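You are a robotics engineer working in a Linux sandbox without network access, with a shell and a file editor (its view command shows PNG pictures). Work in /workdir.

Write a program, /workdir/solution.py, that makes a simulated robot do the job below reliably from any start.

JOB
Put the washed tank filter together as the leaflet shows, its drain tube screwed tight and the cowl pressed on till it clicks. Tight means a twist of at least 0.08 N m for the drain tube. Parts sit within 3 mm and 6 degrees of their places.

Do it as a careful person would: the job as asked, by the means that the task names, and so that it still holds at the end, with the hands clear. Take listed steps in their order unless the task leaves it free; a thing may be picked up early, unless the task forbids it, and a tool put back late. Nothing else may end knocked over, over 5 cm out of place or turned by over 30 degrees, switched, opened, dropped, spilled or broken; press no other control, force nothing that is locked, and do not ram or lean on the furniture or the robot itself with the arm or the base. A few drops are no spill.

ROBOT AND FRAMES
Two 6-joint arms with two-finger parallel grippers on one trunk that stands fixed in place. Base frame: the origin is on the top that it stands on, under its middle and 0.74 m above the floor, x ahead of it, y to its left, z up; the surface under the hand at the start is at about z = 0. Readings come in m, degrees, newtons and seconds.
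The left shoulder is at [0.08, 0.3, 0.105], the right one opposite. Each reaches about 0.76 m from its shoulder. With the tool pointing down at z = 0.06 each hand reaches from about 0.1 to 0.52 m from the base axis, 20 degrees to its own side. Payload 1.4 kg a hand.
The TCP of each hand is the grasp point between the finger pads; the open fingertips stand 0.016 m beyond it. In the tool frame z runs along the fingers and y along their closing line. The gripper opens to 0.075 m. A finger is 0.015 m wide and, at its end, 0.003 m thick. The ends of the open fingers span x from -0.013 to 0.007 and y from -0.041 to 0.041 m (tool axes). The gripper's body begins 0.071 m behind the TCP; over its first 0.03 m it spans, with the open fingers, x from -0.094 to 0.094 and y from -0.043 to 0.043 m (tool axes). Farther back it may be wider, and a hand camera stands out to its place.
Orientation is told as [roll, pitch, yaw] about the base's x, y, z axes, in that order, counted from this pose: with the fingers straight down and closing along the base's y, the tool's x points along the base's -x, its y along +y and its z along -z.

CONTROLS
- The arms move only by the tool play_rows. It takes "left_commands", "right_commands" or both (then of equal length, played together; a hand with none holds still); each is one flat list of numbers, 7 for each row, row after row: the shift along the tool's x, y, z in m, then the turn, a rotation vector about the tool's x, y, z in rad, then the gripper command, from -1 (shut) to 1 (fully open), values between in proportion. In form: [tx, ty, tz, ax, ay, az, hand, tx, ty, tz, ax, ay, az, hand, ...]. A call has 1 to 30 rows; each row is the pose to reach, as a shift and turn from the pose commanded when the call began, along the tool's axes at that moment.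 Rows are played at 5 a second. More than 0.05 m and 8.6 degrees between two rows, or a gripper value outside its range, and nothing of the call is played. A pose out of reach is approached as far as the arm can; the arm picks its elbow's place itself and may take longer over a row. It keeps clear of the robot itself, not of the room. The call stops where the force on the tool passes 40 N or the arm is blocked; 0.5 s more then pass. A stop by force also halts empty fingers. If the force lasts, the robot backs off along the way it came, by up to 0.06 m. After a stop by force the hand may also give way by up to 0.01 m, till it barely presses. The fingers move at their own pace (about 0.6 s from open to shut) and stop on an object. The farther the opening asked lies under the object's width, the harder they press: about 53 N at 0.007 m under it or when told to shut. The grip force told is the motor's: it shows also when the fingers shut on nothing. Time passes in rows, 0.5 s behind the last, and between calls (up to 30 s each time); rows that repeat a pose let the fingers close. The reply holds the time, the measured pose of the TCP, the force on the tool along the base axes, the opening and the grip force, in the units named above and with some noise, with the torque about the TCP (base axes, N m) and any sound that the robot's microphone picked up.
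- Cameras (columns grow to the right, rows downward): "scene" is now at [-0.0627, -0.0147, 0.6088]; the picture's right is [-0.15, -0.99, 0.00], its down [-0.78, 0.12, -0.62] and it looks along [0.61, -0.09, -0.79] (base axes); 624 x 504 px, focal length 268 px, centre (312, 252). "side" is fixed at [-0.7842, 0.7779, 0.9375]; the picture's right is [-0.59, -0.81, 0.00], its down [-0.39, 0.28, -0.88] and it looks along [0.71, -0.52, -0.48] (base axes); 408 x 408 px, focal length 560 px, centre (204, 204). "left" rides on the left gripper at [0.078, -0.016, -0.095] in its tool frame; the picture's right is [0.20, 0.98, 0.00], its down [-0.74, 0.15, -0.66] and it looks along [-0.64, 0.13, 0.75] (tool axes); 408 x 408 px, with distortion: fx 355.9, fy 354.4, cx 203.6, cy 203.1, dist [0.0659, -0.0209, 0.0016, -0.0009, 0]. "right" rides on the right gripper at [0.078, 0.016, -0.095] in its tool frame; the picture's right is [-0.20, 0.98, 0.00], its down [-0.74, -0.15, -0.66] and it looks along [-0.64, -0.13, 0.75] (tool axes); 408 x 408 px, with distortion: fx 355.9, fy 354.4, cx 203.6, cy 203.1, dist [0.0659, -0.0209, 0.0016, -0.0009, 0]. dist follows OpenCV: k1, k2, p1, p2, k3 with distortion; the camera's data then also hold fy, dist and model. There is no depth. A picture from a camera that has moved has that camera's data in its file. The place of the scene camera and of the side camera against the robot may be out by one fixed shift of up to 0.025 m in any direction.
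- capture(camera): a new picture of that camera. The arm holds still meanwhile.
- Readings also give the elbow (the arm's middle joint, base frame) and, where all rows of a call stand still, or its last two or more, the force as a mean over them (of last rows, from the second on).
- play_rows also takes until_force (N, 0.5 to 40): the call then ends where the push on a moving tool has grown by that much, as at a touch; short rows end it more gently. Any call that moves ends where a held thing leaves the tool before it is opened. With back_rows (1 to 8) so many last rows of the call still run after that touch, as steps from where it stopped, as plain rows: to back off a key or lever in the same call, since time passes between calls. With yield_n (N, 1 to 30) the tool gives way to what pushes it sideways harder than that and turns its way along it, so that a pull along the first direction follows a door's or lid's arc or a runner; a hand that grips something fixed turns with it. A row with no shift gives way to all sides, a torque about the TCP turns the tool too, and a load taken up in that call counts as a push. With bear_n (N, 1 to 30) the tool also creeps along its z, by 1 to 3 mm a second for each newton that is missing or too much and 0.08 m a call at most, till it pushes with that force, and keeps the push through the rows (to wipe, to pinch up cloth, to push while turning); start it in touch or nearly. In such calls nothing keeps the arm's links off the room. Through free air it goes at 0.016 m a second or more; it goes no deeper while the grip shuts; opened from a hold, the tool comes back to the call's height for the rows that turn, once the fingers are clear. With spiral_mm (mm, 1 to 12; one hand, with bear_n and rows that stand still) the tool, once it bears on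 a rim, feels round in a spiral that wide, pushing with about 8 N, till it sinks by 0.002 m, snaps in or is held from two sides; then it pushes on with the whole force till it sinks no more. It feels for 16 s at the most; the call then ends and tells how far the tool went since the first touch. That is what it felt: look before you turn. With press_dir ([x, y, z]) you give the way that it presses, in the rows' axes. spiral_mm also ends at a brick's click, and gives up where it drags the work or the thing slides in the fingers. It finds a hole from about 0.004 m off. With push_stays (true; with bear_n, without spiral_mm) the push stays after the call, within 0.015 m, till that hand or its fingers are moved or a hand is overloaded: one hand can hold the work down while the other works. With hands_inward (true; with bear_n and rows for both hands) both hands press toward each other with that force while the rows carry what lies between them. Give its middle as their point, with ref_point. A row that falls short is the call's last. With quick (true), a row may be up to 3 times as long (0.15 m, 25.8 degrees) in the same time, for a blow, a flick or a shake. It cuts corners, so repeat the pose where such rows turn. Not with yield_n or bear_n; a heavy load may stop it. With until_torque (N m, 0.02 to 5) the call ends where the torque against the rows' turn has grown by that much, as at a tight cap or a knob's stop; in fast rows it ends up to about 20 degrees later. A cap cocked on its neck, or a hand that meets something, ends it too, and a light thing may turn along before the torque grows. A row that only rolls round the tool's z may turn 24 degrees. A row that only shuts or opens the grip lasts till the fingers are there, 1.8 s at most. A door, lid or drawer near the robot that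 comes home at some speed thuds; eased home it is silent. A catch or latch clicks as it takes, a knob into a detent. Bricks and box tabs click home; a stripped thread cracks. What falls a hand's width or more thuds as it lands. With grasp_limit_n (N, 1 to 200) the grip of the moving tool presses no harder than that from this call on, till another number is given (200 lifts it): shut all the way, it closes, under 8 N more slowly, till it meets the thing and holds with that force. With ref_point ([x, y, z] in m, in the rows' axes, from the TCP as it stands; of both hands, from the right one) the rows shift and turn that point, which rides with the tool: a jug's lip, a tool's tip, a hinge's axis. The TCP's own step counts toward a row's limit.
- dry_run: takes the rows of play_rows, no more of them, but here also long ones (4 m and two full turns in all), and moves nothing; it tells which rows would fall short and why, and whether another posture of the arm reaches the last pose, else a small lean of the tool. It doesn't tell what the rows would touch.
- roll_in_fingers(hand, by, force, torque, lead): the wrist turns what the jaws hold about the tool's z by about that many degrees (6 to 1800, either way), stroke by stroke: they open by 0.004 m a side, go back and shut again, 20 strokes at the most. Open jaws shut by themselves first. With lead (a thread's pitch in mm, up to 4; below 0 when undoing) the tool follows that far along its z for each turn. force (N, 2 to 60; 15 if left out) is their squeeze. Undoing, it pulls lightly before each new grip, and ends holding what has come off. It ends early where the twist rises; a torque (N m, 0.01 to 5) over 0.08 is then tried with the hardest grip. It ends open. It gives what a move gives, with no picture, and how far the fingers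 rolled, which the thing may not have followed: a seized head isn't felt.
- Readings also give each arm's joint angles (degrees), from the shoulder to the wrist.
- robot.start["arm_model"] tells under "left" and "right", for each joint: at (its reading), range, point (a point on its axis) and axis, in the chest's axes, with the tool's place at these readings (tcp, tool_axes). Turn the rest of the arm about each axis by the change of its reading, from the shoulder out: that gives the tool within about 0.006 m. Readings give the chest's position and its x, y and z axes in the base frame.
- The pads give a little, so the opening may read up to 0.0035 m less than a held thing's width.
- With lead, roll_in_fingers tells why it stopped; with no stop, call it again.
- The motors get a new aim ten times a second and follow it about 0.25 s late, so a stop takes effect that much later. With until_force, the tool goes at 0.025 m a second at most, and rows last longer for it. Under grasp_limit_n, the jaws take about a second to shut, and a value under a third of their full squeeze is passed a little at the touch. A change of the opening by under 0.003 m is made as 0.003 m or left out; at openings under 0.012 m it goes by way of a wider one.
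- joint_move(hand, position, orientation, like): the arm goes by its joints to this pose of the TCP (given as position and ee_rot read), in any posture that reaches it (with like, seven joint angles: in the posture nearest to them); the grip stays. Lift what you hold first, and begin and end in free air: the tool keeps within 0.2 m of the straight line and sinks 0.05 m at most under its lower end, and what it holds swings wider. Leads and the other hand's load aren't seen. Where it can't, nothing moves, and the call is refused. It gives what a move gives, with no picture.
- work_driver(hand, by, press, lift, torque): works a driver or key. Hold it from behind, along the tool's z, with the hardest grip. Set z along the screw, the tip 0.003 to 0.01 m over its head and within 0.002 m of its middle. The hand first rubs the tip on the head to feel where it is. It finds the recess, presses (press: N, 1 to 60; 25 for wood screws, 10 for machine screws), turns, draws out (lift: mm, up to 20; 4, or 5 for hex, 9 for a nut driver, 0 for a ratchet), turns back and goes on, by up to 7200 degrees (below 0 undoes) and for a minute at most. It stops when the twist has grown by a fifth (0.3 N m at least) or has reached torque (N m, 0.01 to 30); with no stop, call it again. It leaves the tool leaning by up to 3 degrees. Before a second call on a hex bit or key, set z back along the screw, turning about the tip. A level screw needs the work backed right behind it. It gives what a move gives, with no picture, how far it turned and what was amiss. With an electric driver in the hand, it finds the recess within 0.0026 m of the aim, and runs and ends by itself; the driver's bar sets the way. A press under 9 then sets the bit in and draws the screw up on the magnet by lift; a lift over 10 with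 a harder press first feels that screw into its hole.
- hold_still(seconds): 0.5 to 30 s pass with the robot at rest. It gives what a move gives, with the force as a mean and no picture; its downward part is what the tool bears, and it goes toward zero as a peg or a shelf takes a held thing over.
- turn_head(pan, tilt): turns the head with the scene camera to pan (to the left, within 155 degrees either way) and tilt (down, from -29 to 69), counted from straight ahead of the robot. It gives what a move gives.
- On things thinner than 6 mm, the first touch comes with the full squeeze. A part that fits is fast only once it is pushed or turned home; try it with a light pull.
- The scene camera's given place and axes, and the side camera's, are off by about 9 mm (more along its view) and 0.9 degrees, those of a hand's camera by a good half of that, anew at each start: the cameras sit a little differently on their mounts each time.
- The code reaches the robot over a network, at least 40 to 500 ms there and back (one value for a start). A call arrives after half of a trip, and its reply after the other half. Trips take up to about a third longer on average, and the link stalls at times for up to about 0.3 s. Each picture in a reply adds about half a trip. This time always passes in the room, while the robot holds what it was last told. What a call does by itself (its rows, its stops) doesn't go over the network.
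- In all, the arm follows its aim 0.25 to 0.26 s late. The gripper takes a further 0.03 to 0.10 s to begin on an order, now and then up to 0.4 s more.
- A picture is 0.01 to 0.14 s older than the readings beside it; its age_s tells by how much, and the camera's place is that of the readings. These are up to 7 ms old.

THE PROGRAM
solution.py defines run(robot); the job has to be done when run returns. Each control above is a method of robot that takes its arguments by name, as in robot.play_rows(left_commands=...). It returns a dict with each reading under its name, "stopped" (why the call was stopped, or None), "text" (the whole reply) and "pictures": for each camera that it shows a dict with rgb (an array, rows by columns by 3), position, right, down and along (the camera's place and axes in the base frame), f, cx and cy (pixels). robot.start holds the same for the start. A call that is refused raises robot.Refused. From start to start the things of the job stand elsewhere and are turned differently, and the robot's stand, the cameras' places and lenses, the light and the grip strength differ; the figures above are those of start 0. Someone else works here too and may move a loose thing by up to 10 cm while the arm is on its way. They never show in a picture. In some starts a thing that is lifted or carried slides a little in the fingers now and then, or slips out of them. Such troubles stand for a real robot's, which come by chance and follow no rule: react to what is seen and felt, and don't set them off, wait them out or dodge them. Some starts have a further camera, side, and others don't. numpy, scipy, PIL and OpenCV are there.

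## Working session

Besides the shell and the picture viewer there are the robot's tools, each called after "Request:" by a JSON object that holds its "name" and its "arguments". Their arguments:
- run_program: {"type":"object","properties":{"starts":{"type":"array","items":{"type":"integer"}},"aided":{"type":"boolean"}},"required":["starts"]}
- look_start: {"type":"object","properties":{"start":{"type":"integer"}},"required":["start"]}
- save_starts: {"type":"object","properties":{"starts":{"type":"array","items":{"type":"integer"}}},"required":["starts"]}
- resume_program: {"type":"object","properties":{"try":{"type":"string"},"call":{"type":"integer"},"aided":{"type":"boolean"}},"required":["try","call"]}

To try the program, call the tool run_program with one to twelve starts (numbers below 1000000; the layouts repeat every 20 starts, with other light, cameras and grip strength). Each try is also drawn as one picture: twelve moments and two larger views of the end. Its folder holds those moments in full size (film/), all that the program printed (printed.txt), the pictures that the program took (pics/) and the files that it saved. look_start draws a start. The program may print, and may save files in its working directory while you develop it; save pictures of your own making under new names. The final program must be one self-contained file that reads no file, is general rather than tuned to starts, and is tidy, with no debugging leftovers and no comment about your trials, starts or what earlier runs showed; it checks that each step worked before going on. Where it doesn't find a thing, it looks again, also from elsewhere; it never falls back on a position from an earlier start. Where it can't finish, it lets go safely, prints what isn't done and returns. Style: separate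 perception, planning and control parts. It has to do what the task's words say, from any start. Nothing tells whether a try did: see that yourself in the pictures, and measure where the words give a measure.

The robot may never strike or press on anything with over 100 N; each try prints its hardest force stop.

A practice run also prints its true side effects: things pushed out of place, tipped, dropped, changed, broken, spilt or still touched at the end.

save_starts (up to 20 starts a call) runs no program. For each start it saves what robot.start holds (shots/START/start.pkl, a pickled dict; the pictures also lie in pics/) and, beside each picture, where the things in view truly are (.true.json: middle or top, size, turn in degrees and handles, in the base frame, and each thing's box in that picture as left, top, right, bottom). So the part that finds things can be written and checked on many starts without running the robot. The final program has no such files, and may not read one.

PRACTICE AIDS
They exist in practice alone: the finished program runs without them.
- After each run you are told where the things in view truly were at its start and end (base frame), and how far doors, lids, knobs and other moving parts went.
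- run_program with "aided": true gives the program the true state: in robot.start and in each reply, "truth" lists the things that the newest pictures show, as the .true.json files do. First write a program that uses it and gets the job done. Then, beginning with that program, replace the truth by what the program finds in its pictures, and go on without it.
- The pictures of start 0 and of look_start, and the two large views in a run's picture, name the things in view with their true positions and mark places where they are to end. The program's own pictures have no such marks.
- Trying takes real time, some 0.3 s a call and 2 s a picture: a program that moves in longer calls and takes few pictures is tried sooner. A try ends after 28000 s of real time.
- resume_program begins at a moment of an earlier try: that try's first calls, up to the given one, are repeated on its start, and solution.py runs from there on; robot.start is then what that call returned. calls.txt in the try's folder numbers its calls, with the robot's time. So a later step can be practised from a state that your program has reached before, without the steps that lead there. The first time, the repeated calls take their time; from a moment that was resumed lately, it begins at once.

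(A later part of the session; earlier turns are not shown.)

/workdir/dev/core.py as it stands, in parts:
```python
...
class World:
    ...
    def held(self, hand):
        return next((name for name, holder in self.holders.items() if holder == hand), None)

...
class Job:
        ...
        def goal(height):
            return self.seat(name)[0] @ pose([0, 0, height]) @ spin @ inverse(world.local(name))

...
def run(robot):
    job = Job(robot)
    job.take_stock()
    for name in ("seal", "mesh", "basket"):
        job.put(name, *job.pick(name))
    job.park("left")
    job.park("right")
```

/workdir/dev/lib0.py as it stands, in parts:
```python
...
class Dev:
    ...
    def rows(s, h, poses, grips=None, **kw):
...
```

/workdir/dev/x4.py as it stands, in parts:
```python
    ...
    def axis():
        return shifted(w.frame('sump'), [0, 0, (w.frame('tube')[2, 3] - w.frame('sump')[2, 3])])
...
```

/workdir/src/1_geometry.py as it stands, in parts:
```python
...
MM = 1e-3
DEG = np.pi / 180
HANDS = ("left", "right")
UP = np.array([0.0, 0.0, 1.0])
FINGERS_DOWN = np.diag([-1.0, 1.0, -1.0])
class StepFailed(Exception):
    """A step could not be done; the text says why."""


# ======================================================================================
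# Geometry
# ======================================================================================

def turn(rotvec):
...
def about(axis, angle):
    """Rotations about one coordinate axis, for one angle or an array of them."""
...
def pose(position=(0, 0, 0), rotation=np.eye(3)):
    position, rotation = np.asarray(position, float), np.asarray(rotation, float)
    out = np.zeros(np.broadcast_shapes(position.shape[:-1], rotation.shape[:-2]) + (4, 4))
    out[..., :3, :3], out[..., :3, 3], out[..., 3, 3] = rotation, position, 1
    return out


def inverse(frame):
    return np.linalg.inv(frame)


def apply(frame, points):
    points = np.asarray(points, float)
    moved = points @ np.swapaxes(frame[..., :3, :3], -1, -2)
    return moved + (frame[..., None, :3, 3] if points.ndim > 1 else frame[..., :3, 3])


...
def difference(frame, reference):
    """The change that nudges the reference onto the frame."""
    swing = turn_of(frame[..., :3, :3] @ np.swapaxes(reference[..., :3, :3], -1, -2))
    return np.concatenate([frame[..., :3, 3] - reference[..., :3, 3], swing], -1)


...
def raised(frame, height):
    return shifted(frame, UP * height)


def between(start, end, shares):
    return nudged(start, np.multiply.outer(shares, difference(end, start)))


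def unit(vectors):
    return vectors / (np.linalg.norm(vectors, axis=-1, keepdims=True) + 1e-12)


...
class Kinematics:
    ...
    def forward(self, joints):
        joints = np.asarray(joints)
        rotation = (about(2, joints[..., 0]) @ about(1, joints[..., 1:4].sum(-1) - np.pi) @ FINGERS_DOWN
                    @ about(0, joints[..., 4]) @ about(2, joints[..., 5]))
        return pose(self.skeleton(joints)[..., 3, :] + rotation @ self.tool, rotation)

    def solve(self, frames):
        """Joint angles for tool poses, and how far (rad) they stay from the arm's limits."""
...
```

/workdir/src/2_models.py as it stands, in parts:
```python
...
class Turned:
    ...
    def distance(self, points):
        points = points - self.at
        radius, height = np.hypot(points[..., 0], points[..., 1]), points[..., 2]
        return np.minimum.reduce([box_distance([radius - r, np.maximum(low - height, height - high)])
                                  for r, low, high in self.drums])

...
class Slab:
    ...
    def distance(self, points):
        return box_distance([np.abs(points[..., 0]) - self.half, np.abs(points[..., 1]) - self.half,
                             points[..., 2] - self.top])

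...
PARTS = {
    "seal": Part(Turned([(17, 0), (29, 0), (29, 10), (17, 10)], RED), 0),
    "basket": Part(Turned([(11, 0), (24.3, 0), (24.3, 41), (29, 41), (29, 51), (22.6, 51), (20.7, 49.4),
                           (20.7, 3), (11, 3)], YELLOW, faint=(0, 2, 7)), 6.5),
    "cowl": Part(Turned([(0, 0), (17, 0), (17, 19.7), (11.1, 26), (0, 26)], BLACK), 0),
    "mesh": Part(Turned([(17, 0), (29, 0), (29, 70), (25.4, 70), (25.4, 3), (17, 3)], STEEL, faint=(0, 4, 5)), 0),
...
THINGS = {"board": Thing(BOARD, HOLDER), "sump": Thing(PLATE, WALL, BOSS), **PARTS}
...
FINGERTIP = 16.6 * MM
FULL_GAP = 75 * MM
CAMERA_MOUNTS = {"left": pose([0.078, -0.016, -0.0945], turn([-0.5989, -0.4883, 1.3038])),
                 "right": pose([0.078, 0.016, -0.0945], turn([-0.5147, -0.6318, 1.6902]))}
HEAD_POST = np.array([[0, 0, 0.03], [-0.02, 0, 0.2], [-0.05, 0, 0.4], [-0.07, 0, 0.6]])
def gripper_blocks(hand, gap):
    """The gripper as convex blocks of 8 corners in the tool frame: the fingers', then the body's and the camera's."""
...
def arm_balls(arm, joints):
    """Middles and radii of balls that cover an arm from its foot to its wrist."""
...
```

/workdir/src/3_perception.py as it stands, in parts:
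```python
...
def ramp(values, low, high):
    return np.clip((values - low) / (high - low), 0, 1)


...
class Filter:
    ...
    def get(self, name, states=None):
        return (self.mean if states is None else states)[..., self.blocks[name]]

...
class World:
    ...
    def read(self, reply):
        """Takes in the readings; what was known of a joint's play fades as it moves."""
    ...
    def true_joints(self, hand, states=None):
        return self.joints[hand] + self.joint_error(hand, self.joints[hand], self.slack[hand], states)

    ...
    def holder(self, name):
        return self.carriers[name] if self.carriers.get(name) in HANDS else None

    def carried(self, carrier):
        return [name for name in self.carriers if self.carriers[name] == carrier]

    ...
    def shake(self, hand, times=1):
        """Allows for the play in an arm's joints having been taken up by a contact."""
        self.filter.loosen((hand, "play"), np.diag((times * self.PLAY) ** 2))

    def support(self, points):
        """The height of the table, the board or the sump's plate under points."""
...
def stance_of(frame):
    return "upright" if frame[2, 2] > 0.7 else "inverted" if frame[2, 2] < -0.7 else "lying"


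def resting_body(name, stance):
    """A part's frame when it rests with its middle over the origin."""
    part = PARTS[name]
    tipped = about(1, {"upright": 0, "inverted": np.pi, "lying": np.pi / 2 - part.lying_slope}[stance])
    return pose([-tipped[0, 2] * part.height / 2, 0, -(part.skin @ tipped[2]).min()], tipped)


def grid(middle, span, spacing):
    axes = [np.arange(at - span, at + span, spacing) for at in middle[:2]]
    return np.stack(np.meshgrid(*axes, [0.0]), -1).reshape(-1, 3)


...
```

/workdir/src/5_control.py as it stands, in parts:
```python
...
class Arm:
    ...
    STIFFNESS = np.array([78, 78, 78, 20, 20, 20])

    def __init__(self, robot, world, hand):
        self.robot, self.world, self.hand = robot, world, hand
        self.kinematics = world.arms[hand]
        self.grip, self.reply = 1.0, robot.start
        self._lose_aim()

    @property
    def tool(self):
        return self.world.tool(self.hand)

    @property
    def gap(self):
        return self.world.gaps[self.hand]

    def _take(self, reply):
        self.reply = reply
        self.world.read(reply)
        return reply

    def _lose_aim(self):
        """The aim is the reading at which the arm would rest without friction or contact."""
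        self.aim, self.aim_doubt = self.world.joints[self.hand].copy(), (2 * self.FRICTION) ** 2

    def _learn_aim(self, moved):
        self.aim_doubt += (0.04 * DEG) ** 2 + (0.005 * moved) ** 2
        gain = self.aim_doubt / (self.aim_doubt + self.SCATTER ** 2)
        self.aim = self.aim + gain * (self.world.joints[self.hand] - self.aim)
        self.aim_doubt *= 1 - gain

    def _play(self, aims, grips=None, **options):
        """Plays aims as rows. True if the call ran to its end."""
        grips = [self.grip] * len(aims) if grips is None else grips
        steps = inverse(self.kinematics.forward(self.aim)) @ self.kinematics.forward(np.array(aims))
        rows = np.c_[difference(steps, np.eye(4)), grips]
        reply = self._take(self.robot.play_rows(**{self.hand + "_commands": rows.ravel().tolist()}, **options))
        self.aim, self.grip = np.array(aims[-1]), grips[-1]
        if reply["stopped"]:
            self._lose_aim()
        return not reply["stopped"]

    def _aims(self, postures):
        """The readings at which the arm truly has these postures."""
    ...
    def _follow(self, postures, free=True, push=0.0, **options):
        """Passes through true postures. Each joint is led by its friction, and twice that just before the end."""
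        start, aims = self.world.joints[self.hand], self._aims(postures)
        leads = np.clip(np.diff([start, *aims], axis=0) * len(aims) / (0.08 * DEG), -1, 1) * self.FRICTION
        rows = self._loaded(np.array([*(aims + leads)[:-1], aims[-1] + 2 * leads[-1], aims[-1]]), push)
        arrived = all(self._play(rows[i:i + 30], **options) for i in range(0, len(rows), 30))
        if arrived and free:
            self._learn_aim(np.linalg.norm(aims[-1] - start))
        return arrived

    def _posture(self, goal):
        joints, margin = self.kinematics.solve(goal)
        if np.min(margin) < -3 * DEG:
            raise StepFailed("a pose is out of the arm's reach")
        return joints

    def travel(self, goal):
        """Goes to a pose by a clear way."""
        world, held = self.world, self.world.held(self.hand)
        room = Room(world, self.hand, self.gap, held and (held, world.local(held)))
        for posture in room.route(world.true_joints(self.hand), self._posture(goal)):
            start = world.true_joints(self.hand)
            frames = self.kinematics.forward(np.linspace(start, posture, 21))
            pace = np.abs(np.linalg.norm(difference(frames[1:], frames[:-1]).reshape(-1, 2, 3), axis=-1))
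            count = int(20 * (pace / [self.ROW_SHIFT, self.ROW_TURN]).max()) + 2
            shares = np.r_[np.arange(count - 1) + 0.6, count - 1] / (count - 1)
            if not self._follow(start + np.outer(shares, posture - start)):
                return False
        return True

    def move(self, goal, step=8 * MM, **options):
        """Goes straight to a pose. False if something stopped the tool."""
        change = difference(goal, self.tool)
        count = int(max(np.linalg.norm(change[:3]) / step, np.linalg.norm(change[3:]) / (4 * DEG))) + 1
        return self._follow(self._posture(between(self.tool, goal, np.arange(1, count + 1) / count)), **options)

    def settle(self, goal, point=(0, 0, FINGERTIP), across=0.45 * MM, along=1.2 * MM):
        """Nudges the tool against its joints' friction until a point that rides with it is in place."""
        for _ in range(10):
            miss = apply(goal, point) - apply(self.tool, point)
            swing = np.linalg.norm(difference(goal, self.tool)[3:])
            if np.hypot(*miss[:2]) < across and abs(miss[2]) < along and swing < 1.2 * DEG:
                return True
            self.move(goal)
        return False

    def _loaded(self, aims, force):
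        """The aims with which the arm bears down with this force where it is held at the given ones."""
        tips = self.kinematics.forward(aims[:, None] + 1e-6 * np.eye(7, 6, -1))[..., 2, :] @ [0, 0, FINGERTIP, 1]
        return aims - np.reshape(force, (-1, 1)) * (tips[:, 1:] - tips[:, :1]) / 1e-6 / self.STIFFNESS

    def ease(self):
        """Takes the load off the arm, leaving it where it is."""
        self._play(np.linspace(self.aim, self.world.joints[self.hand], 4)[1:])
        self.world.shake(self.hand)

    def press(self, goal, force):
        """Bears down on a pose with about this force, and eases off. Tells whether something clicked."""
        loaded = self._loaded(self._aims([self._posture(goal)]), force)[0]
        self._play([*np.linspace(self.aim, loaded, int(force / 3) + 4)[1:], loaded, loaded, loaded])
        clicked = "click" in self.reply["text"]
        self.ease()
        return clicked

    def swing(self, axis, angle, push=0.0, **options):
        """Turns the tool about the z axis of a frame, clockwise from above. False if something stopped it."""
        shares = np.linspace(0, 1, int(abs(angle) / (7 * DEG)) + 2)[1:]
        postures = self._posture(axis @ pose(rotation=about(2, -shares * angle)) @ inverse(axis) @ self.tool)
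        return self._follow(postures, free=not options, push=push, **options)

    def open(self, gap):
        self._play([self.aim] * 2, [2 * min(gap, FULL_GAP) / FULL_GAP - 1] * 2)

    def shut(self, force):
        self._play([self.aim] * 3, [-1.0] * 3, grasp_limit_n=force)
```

```bash
cd /workdir && cat > src/4_planning.py <<'EOF'


# ======================================================================================
# Planning (all poses and joint angles are true ones, not readings)
# ======================================================================================

def block_skin(blocks, spacing):
    """Points on the faces of blocks."""
    points = []
    for corners in blocks.reshape(-1, 2, 2, 2, 3):
        counts = [int(np.linalg.norm(np.diff(corners, axis=k), axis=-1).max() / spacing) + 2 for k in range(3)]
        shares = [np.linspace([1, 0], [0, 1], count) for count in counts]
        inner = np.zeros(counts, bool)
        inner[1:-1, 1:-1, 1:-1] = True
        points.append(np.einsum("ia,jb,kc,abcx->ijkx", *shares, corners)[~inner])
    return np.concatenate(points)


class Room:
    """How far one arm, with its fingers at some gap, stays from everything else.

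    A part that is being handled is no obstacle; with carrying, it rides in the fingers. The arm is meant to come
    near the things named in near ("table" included), so the distances to them count several times.
    """

    PLENTY = 60 * MM
    TRAVEL_CLEARANCE = 20 * MM

    def __init__(self, world, hand, gap, handled=None, carrying=False, near=()):
        self.arm, self.near = world.arms[hand], near
        fingers, body = gripper_blocks(hand, gap)
        self.points = np.concatenate([block_skin(fingers, 14 * MM), block_skin(body, 22 * MM)])
        if carrying:
            self.points = np.concatenate([self.points, apply(world.local(handled), PARTS[handled].skin)])
        self.things = {name: world.frame(name) for name in world.carriers if name != handled}
        other = other_hand(hand)
        middles, radii = arm_balls(world.arms[other], world.true_joints(other))
        blocks = apply(world.tool(other), np.concatenate(gripper_blocks(other, world.gaps[other])))
        post = np.concatenate([np.linspace(low, high, 4, endpoint=False) for low, high in zip(HEAD_POST, HEAD_POST[1:])])
        self.balls = np.concatenate([middles, blocks.mean(1), post])
        self.radii = np.r_[radii, np.linalg.norm(np.ptp(blocks, axis=1), axis=1) / 2, 0.06, np.full(len(post) - 1, 0.035)]
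        self.back = max((self._far_edge(name, world.frame(name)) for name in world.carried(None)), default=0.5)

    @staticmethod
    def _far_edge(name, frame):
        """The leaflet stands behind the work, so the room is taken to end there."""
        return apply(frame, PARTS[name].skin)[:, 0].max() + 10 * MM if name in PARTS else frame[0, 3] + 0.12

    def _weight(self, name):
        return 4 if name in self.near else 1

    def clearance(self, joints):
        """The least distance at each posture."""
        flat = joints.reshape(-1, 6)
        batches = np.array_split(flat, len(flat) // 300 + 1)
        return np.concatenate([self._clearance(batch) for batch in batches]).reshape(joints.shape[:-1])

    def _clearance(self, joints):
        own, own_radii = arm_balls(self.arm, joints)
        points = np.concatenate([apply(self.arm.forward(joints), self.points), own[:, 4:]], 1)
        radii = np.r_[np.zeros(len(self.points)), own_radii[4:]]
        x, y, z = np.moveaxis(points, -1, 0)
        behind = 0.94 * (self.back + 0.35 * z - x) + 30 * MM
        beside = np.maximum(0.42 - np.abs(y), z - 0.1)
        free = np.minimum(np.minimum(behind, beside) - radii, np.minimum((z - radii) * self._weight("table"), self.PLENTY))
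        for name, frame in self.things.items():
            reach = (0.15 if name in ("board", "tube") else 0.1) + self.PLENTY
            close = (x - frame[0, 3]) ** 2 + (y - frame[1, 3]) ** 2 + (z - frame[2, 3]) ** 2 < (reach + radii) ** 2
            local = apply(inverse(frame), points[close])
            for shape in THINGS[name].shapes:
                weight = max(self._weight(name), self._weight("table") if isinstance(shape, Slab) else 1)
                free[close] = np.minimum(free[close], (shape.distance(local) - radii[close.nonzero()[1]]) * weight)
        coarse = np.r_[0:len(self.points):7, len(self.points):points.shape[1]]
        robot = np.linalg.norm(points[:, coarse, None] - self.balls, axis=-1) - self.radii - radii[coarse, None]
        itself = np.linalg.norm(points[:, :len(self.points):7, None] - own[:, None, :6], axis=-1) - own_radii[:6]
        return np.minimum.reduce([free.min(1), robot.min((1, 2)), itself.min((1, 2)) + 10 * MM])

    def route(self, start, goal):
        """Postures to pass through, on straight lines between joint angles, ending with the goal."""
        rng = np.random.default_rng(0)
        ends = self.clearance(np.array([start, goal]))
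        options = [[goal]]
        for count, scatter in ((1, 0.15), (1, 0.3), (2, 0.2), (2, 0.4)):
            for _ in range(60):
                shares = np.sort(rng.random(count))[:, None]
                vias = start + shares * (goal - start) + rng.normal([0, -0.6, -0.3, 0, 0, 0], 1, (count, 6)) * scatter
                if self.arm.margin(vias).min() > 4 * DEG:
                    options.append([*vias, goal])
        paths = [self._sampled([start, *option]) for option in options]
        spots = [self.arm.forward(path)[:, :3, 3] for path in paths]
        runs = [np.r_[0, np.cumsum(np.linalg.norm(np.diff(spot, axis=0), axis=1))] for spot in spots]
        order = np.argsort([run[-1] + 0.002 * len(run) + 0.03 * len(option) for run, option in zip(runs, options)])
        for wanted in (self.TRAVEL_CLEARANCE, self.TRAVEL_CLEARANCE / 2):
            for i in order:
                need = np.minimum(wanted, np.minimum(ends[0] + 0.1 * runs[i], ends[1] + 0.1 * (runs[i][-1] - runs[i])) - MM)
                if all((self.clearance(paths[i][k::3]) >= need[k::3]).all() for k in (1, 0, 2)):
                    return options[i]
        raise StepFailed("there is no clear way for the arm")

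    @staticmethod
    def _sampled(postures):
        legs = [np.linspace(a, b, int(np.abs(b - a).max() / (2 * DEG)) + 2) for a, b in zip(postures, postures[1:])]
        return np.concatenate(legs)

    def appraise(self, frames, enough=14 * MM):
        """For rows of tool poses (options, stations): a cost for each option, infinite if it can't be done."""
        joints, margin = self.arm.solve(frames)
        margin, cost = margin.min(-1), np.full(len(frames), np.inf)
        fit = (margin > 4 * DEG) & (np.abs(np.diff(joints, axis=1)).max((1, 2), initial=0) < 60 * DEG)
        if fit.any():
            free = self.clearance(joints[fit]).min(-1)
            wrist = (joints[fit, 0, 4] / (45 * DEG)) ** 2 + (joints[fit, 0, 5] / (90 * DEG)) ** 2
            cramped = 8 * ramp(free, enough, 0) ** 2 + 2 * ramp(margin[fit], 14 * DEG, 4 * DEG) ** 2
            cost[fit] = np.where(free > 1.5 * MM, wrist + cramped, np.inf)
        return cost


# Where the fingertips take a part (mm over its foot), its width there, the grip (N), the tool's angles to the part's
# axis with the best first, and how far (mm) beside the axis the hold is.
Hold = namedtuple("Hold", "height width force tilts aside", defaults=[0])
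HOLDS = {
    "upright": {
        "seal": [Hold(4.5, 13, 14, (15, 5, 25, 35, 45), side) for side in (22.3, -22.3)],
        "mesh": [Hold(32, 58, 20, (12, 2, 22, 32, 45, 60)), Hold(48, 58, 20, (12, 22, 32, 45, 60))],
        "basket": [Hold(43.5, 58, 20, (12, 2, 22, 32, 45, 55))],
        "tube": [Hold(101, 30, 35, (22, 12, 32, 45, 60))],
        "cowl": [Hold(6, 34, 35, (15, 5, 25, 35, 45))],
    },
    "lying": {
        "seal": [Hold(5, 58, 10, (60, 70, 50))],
        "mesh": [Hold(45, 58, 20, (60, 70, 50, 80))],
        "basket": [Hold(46, 58, 20, (60, 70, 50, 80)), Hold(25, 49, 20, (60, 70, 50, 80))],
        "tube": [Hold(110, 30, 35, (60, 70, 50, 80, 90, 100, 110))],
        "cowl": [Hold(10, 34, 35, (60, 70, 50, 80))],
    },
    "inverted": {
        "seal": [],
        "mesh": [Hold(35, 58, 20, (135, 125, 145))],
        "basket": [Hold(25, 49, 20, (135, 125, 145))],
        "tube": [],
        "cowl": [Hold(12, 34, 35, (135, 125, 145))],
    },
}
KNURL = Hold(106, 30, 15, (12, 22, 32))
SEAL_TOP = Hold(20, 40, 0, (0, 6, 12))

Grasp = namedtuple("Grasp", "cost hand tool width force opening")
NO_GRASP = Grasp(np.inf, None, None, 0, 0, 0)
# Where a part is let go, and the openings that its foot enters on the way down, from the top.
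Seat = namedtuple("Seat", "frame mouths")

SPIN_STEP = 8 * DEG
SPINS = pose(rotation=about(2, np.arange(45) * SPIN_STEP))
APPROACH = 55 * MM
LIFT = 35 * MM
HOVER = 22 * MM


def backed(frames, distance):
    return frames @ pose([0, 0, -distance])


def holding_pose(hold, tilt, beyond=0.0):
    """The tool in the part's frame, with the fingertips some way beyond the part's axis."""
    return backed(pose([0, hold.aside * MM, hold.height * MM], about(1, -tilt * DEG) @ FINGERS_DOWN), FINGERTIP - beyond)


def reach_cost(world, hand, frame):
    return 4 * np.linalg.norm(world.arms[hand].base[:2] - frame[:2, 3])


def stack_of(world):
    return ["sump", *world.carried("sump")]


def seat_of(world, name):
    def level(thing, height):
        return pose(apply(world.frame(thing), UP * height * MM), world.frame("sump")[:3, :3])

    rest, *mouths = {"seal": [("sump", 26.5), ("sump", 28)],
                     "mesh": [("sump", 20.5), ("sump", 28)],
                     "basket": [("sump", 50), ("mesh", 70)],
                     "tube": [("sump", 20.5), ("basket", 51), ("basket", 3), ("sump", 28)],
                     "cowl": [("tube", 127), ("tube", 138)]}[name]
    return Seat(level(*rest), [level(*mouth) for mouth in mouths])


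def placing_costs(world, hand, name, in_hand, opening, seat):
    """For each spin of the part about its axis: the cost of lowering it onto a seat and leaving it there."""
    depth = seat.mouths[0][2, 3] - seat.frame[2, 3] if seat.mouths else 0
    tools = seat.frame @ SPINS @ inverse(in_hand)
    stations = np.stack([tools, raised(tools, depth / 2), raised(tools, depth + HOVER), backed(tools, APPROACH)], 1)
    room = Room(world, hand, opening, name, near=stack_of(world) if seat.mouths else ["table"])
    return room.appraise(stations, enough=20 * MM)


def plan_grasp(world, name, frame, seats, failed=()):
    """The best hand and hold to pick a part at a frame and bring it to one of the seats, and that seat.

    Grasps like those that failed before cost more.
    """
    stance, options = stance_of(frame), [(NO_GRASP, None)]
    for hand in HANDS:
        for rank, hold in enumerate(HOLDS[stance][name]):
            opening = min(FULL_GAP, (hold.width + (14 if hold.aside else 18)) * MM)
            room = Room(world, hand, opening, name, near=["table", *(stack_of(world) if world.carriers[name] else [])])
            for place, tilt in enumerate(hold.tilts):
                tool = holding_pose(hold, tilt, 0 if stance == "upright" else 7 * MM)
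                at = frame @ SPINS @ tool
                picking = room.appraise(np.stack([at, backed(at, APPROACH / 2), backed(at, APPROACH), raised(at, LIFT)], 1))
                for other, tried in failed:
                    picking += 3 * (other == hand) * (np.linalg.norm(difference(at, tried)[:, 3:], axis=1) < 25 * DEG)
                for seat in seats if np.isfinite(picking.min()) else ():
                    cost = picking.min() + placing_costs(world, hand, name, inverse(tool), opening, seat).min()
                    cost += 0.35 * place + 1.5 * rank + reach_cost(world, hand, seat.frame)
                    grasp = Grasp(cost, hand, SPINS[picking.argmin()] @ tool, hold.width * MM, hold.force, opening)
                    options.append((grasp, seat))
    return min(options, key=lambda option: option[0].cost)


def free_spots(world, name, count):
    """Level spots with room around them for a part, the nearest to it and to the middle of the table first."""
    spots, radius = grid((0.28, 0), 0.3, 20 * MM), max(PARTS[name].height / 2, PARTS[name].radius) + 10 * MM
    spots = spots[(spots[:, 0] > 0.14) & (spots[:, 0] < world.frame("board")[0, 3] + 0.06)]
    rims = world.support(spots[:, None] + radius * SPINS[::3, :3, 0])
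    spots = (spots + np.outer(rims[:, 0], UP))[np.ptp(rims, axis=1) == 0]
    room = np.min([shape.distance(apply(inverse(world.frame(other)), spots + 15 * MM * UP)) - radius
                   for other in world.carriers if other != name
                   for shape in THINGS[other].shapes if not isinstance(shape, Slab)], 0)
    cost = np.linalg.norm(spots - world.frame(name)[:3, 3], axis=1) + np.linalg.norm(spots - [0.28, -0.03, 0], axis=1)
    cost, chosen = cost + 0.5 * ramp(room, 70 * MM, 0) ** 2 + 10 * (room < 10 * MM), []
    for _ in range(count):
        chosen.append(spots[cost.argmin()])
        cost = cost + 5 * (np.linalg.norm(spots - chosen[-1], axis=1) < 60 * MM)
    return chosen


def resting_seats(name, stance, spot):
    headings = np.arange(8) * 45 * DEG if stance == "lying" else [0.0]
    return [Seat(frame, []) for frame in pose(spot, about(2, headings)) @ resting_body(name, stance)]


def plan_next_move(world, name, failed):
    """A grasp and a seat for a part: its own seat, or else a rest from which that is easier to get to."""
    frame, home = world.frame(name), seat_of(world, name)
    direct = plan_grasp(world, name, frame, [home], failed)
    if direct[0].cost < 12 or (np.isfinite(direct[0].cost) and stance_of(frame) == "upright"):
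        return direct
    options = [(direct[0].cost, direct)]
    for spot in free_spots(world, name, 2):
        for stance in ("upright", "lying")[name == "tube":2 - (name == "seal")]:
            for seat in resting_seats(name, stance, spot):
                move = plan_grasp(world, name, frame, [seat], failed)
                if np.isfinite(move[0].cost):
                    onward = plan_grasp(world, name, seat.frame, [home])[0].cost
                    if stance_of(frame) == "inverted":
                        onward = min(onward, 40)
                    options.append((move[0].cost / 2 + onward + 4, move))
    cost, move = min(options, key=lambda option: option[0])
    if not np.isfinite(cost):
        raise StepFailed(f"no hand can take the {name} where it is and bring it to its place")
    return move


def plan_rest(world, name, opening):
    """Where a held part can be put down out of the way."""
    seats = [seat for spot in free_spots(world, name, 4) for stance in ("upright", "lying")[name == "tube":]
             for seat in resting_seats(name, stance, spot)]
    costs = [placing_costs(world, world.holder(name), name, world.local(name), opening, seat).min() for seat in seats]
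    if not np.isfinite(min(costs)):
        raise StepFailed(f"there is no place to put the {name} down")
    return seats[np.argmin(np.add(costs, [3 * (stance_of(seat.frame) == "lying") for seat in seats]))]


def plan_tamping(world, across):
    """A hand, and its pose in the sump's frame with both fingertips on the seal, across an earlier pose if given."""
    options = []
    for hand in HANDS:
        room = Room(world, hand, SEAL_TOP.width * MM, "seal", near=["sump"])
        for place, tilt in enumerate(SEAL_TOP.tilts):
            tools = SPINS @ holding_pose(SEAL_TOP, tilt)
            at = world.frame("sump") @ tools
            cost = room.appraise(np.stack([at, raised(at, APPROACH)], 1)) + place + reach_cost(world, hand, at[0])
            cost += 0 if across is None else 3 * (tools[:, :3, 1] @ across[:3, 1]) ** 2
            options.append((cost.min(), hand, tools[cost.argmin()]))
    cost, hand, tool = min(options, key=lambda option: option[0])
    if not np.isfinite(cost):
        raise StepFailed("no hand can press on the seal")
    return hand, tool


def plan_strokes(world, axis, opening):
    """A hand for screwing the tube in, its pose about the axis in the middle of a stroke, and the stroke's angle."""
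    options = []
    for hand in HANDS:
        room = Room(world, hand, opening, "tube", near=stack_of(world))
        for place, tilt in enumerate(KNURL.tilts):
            tools = SPINS @ holding_pose(KNURL, tilt, 4 * MM)
            costs = room.appraise(np.stack([axis @ tools, raised(axis @ tools, -8 * MM)], 1))
            for half in (7, 5, 3):
                cost = np.mean([np.roll(costs, step) for step in range(-half, half + 1)], 0)
                cost += 0.35 * place + 10 / half + reach_cost(world, hand, axis)
                options.append((cost.min(), hand, tools[cost.argmin()], 2 * half * SPIN_STEP))
    cost, *strokes = min(options, key=lambda option: option[0])
    if not np.isfinite(cost):
        raise StepFailed("no hand can turn the tube")
    return strokes


def plan_view(world, hand, spot, distance, bearing=0.0):
    """A tool pose from which the hand's camera has a spot above its fingers, seen from about this bearing."""
    arm, mount = world.arms[hand], CAMERA_MOUNTS[hand]
    ahead = np.arctan2(*(spot - arm.base)[1::-1])
    choices = np.meshgrid(np.arange(-90, 91, 15) * DEG, np.arange(-20, 41, 10) * DEG, [0.8, 1, 1.2, 1.5])
    swings, tilts, ranges = (choice.ravel() for choice in choices)
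    rotations = about(2, ahead + swings) @ about(1, -tilts) @ FINGERS_DOWN
    sight = apply(mount, np.outer(ranges * distance, unit(np.array([0, -0.22, 1]))))
    tools = pose(spot - np.einsum("nij,nj->ni", rotations, sight), rotations)
    cost = Room(world, hand, world.gaps[hand]).appraise(tools[:, None], enough=Room.PLENTY)
    cost += 3 * (swings - bearing) ** 2 + 4 * (tilts + 0.1) ** 2 + 8 * (ranges - 1) ** 2
    if not np.isfinite(cost.min()):
        raise StepFailed("the hand's camera can't be brought there")
    return tools[cost.argmin()]


def parking_pose(world, hand):
    """Drawn back on the arm's own side, clear of the work and of the scene camera's view."""
    base = world.arms[hand].base
    heading = about(2, np.sign(base[1]) * 12 * DEG)
    return pose(base * [1, 1, 0] + heading @ [0.2, 0, 0.19], heading @ about(1, -25 * DEG) @ FINGERS_DOWN)
EOF
python3 - <<'EOF'
p='src/1_geometry.py'; s=open(p).read()
s=s.replace('''    """A step could not be done; the text says why."""

''','''    """A step could not be done; the text says why."""


def other_hand(hand):
    return HANDS[1 - HANDS.index(hand)]

''')
open(p,'w').write(s)

p='src/5_control.py'; s=open(p).read()
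s=s.replace('''        self.grip, self.reply = 1.0, robot.start
''','''        self.grip, self.pinch, self.reply = 1.0, None, robot.start
''')
s=s.replace('''    def _take(self, reply):
        self.reply = reply
        self.world.read(reply)
        return reply

''','''    @property
    def fingertips(self):
        return apply(self.tool, [0, 0, FINGERTIP])

    @property
    def twist(self):
        """The torque with which something resists a clockwise turn of the tool about the vertical."""
        return self.reply[self.hand + "_wrist_torque"][2]

''')
s=s.replace('''        reply = self._take(self.robot.play_rows(**{self.hand + "_commands": rows.ravel().tolist()}, **options))
        self.aim, self.grip = np.array(aims[-1]), grips[-1]
        if reply["stopped"]:
            self._lose_aim()
        return not reply["stopped"]
''','''        self.reply = self.robot.play_rows(**{self.hand + "_commands": rows.ravel().tolist()}, **options)
        self.world.read(self.reply)
        self.aim, self.grip, stopped = np.array(aims[-1]), grips[-1], self.reply["stopped"] or ""
        if stopped:
            self._lose_aim()
        if self.pinch is not None and ("left the tool" in stopped or self.gap < self.pinch - 6 * MM):
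            self.pinch = None
            raise StepFailed("the part slipped out of the fingers")
        return not stopped
''')
s=s.replace('''        """Passes through true postures. Each joint is led by its friction, and twice that just before the end."""''',
'''        """Passes through true postures. Each joint is led by its friction, and twice that just before the end.

        A free move must not be stopped; one in contact tells whether it ran to its end.
        """''')
s=s.replace('''        if arrived and free:
            self._learn_aim(np.linalg.norm(aims[-1] - start))
        return arrived
''','''        if free and not arrived:
            raise StepFailed(f"the {self.hand} arm was {self.reply['stopped']}")
        if free:
            self._learn_aim(np.linalg.norm(aims[-1] - start))
        return arrived
''')
s=s.replace('''        world, held = self.world, self.world.held(self.hand)
        room = Room(world, self.hand, self.gap, held and (held, world.local(held)))
''','''        world, load = self.world, self.world.carried(self.hand)
        room = Room(world, self.hand, self.gap, *load, carrying=bool(load))
''')
s=s.replace('''            if not self._follow(start + np.outer(shares, posture - start)):
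                return False
        return True
''','''            self._follow(start + np.outer(shares, posture - start))
''')
s=s.replace('''    def move(self, goal, step=8 * MM, **options):
        """Goes straight to a pose. False if something stopped the tool."""''','''    def move(self, goal, step=8 * MM, free=True):
        """Goes straight to a pose."""''')
s=s.replace('''        return self._follow(self._posture(between(self.tool, goal, np.arange(1, count + 1) / count)), **options)
''','''        self._follow(self._posture(between(self.tool, goal, np.arange(1, count + 1) / count)), free)

    def move_within_reach(self, goal):
        """Goes straight towards a pose, as far as the joints allow."""
        way = between(self.tool, goal, np.linspace(0, 1, 9))
        margins = self.kinematics.solve(way)[1]
        self.move(way[np.cumprod(margins >= min(margins[0], 2 * DEG)).sum() - 1])
''')
s=s.replace('''        for _ in range(10):
            miss''','''        for _ in range(8):
            miss''')
s=s.replace('''                return True
            self.move(goal)
        return False
''','''                return
            self.move(goal)
''')
s=s.replace('''    def ease(self):
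        """Takes the load off the arm, leaving it where it is."""
        self._play(np.linspace(self.aim, self.world.joints[self.hand], 4)[1:])
        self.world.shake(self.hand)

    def press(self, goal, force):
        """Bears down on a pose with about this force, and eases off. Tells whether something clicked."""
        loaded = self._loaded(self._aims([self._posture(goal)]), force)[0]
        self._play([*np.linspace(self.aim, loaded, int(force / 3) + 4)[1:], loaded, loaded, loaded])
        clicked = "click" in self.reply["text"]
        self.ease()
        return clicked

    def swing(self, axis, angle, push=0.0, **options):
        """Turns the tool about the z axis of a frame, clockwise from above. False if something stopped it."""
        shares = np.linspace(0, 1, int(abs(angle) / (7 * DEG)) + 2)[1:]
        postures = self._posture(axis @ pose(rotation=about(2, -shares * angle)) @ inverse(axis) @ self.tool)
        return self._follow(postures, free=not options, push=push, **options)

    def open(self, gap):
        self._play([self.aim] * 2, [2 * min(gap, FULL_GAP) / FULL_GAP - 1] * 2)

    def shut(self, force):
        self._play([self.aim] * 3, [-1.0] * 3, grasp_limit_n=force)
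''','''    def press(self, goal, force):
        """Bears down on a pose with about this force, then takes the load off. Tells whether something clicked."""
        loaded = self._loaded(self._aims([self._posture(goal)]), force)[0]
        self._play([*np.linspace(self.aim, loaded, int(force / 3) + 4)[1:], loaded, loaded, loaded])
        heard = self.reply.get("heard") or ""
        self._play(np.linspace(self.aim, self.world.joints[self.hand], 4)[1:])
        self.world.shake(self.hand)
        return "snap" in heard or "click" in heard

    def swing(self, axis, tool, start, end, push=None, **options):
        """Takes a tool pose, given in a frame, from one angle about that frame's z axis to another.

        With a push the tool is in contact; then the result tells whether the turn ran to its end.
        """
        angles = np.linspace(start, end, int(abs(end - start) / (7 * DEG)) + 2)[1:]
        postures = self._posture(axis @ pose(rotation=about(2, angles)) @ tool)
        return self._follow(postures, push is None, push or 0.0, **options)

    def open(self, gap):
        self.pinch = None
        self._play([self.aim] * 2, [2 * min(gap, FULL_GAP) / FULL_GAP - 1] * 2)

    def grasp(self, width, force):
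        """Shuts the fingers and checks that they meet something of this width."""
        self.pinch = None
        self._play([self.aim] * 3, [-1.0] * 3, grasp_limit_n=force)
        if abs(self.gap + 1 * MM - width) > 4 * MM:
            raise StepFailed(f"the fingers shut to {self.gap / MM:.0f} mm on a part of {width / MM:.0f} mm")
        self.pinch = self.gap
''')
open(p,'w').write(s)
EOF
```

```text
(no output)
```

```bash
cd /workdir && ls && ls src dev tools runs && cat build.sh && wc -l src/*.py
```

```text
build.sh
dev
pics
runs
shots
solution.py
src
start0
tools
dev:
cal5.pkl
core.py
e1.py
e2.py
e3.py
hooks.py
lib0.py
vis0.py
vis1.py
world0.pkl
world1.pkl
world10.pkl
world11.pkl
world12.pkl
world13.pkl
world14.pkl
world15.pkl
world16.pkl
world17.pkl
world18.pkl
world19.pkl
world2.pkl
world3.pkl
world4.pkl
world5.pkl
world6.pkl
world7.pkl
world8.pkl
world9.pkl
x1.py
x2.py
x3.py
x4.py
x5.py
x6.py
xlib.py

runs:
001_start0
003_start0
005_start5
006_start5
007_start5
008_start5
009_start5
010_start5
011_start5
012_start5
013_start5
014_start5
015_start5
016_start5
017_start5
018_start5
019_start5
020_start5
021_start5

src:
1_geometry.py
2_models.py
3_perception.py
4_planning.py
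5_control.py
6_job.py

tools:
armfit.py
ba.py
crop.py
fingerfit.py
fitprofile.py
lay.py
ld.py
mkworlds.py
p.sh
raw.py
rz.py
sheet.py
stiff.py
t_plan.py
t_scene.py
t_track.py
vs.py
zoom.py
#!/bin/bash
# ./build.sh            -> final solution.py ; ./build.sh dev [extra.py] -> with dev hooks
cd /workdir
cat src/[0-9]_*.py > dev/core.py
if [ "$1" = dev ]; then cat dev/core.py dev/hooks.py $2 > solution.py; elif [ "$1" = final ]; then cp dev/core.py solution.py; fi
  181 src/1_geometry.py
  224 src/2_models.py
  596 src/3_perception.py
  330 src/4_planning.py
  160 src/5_control.py
  116 src/6_job.py
 1607 total
```

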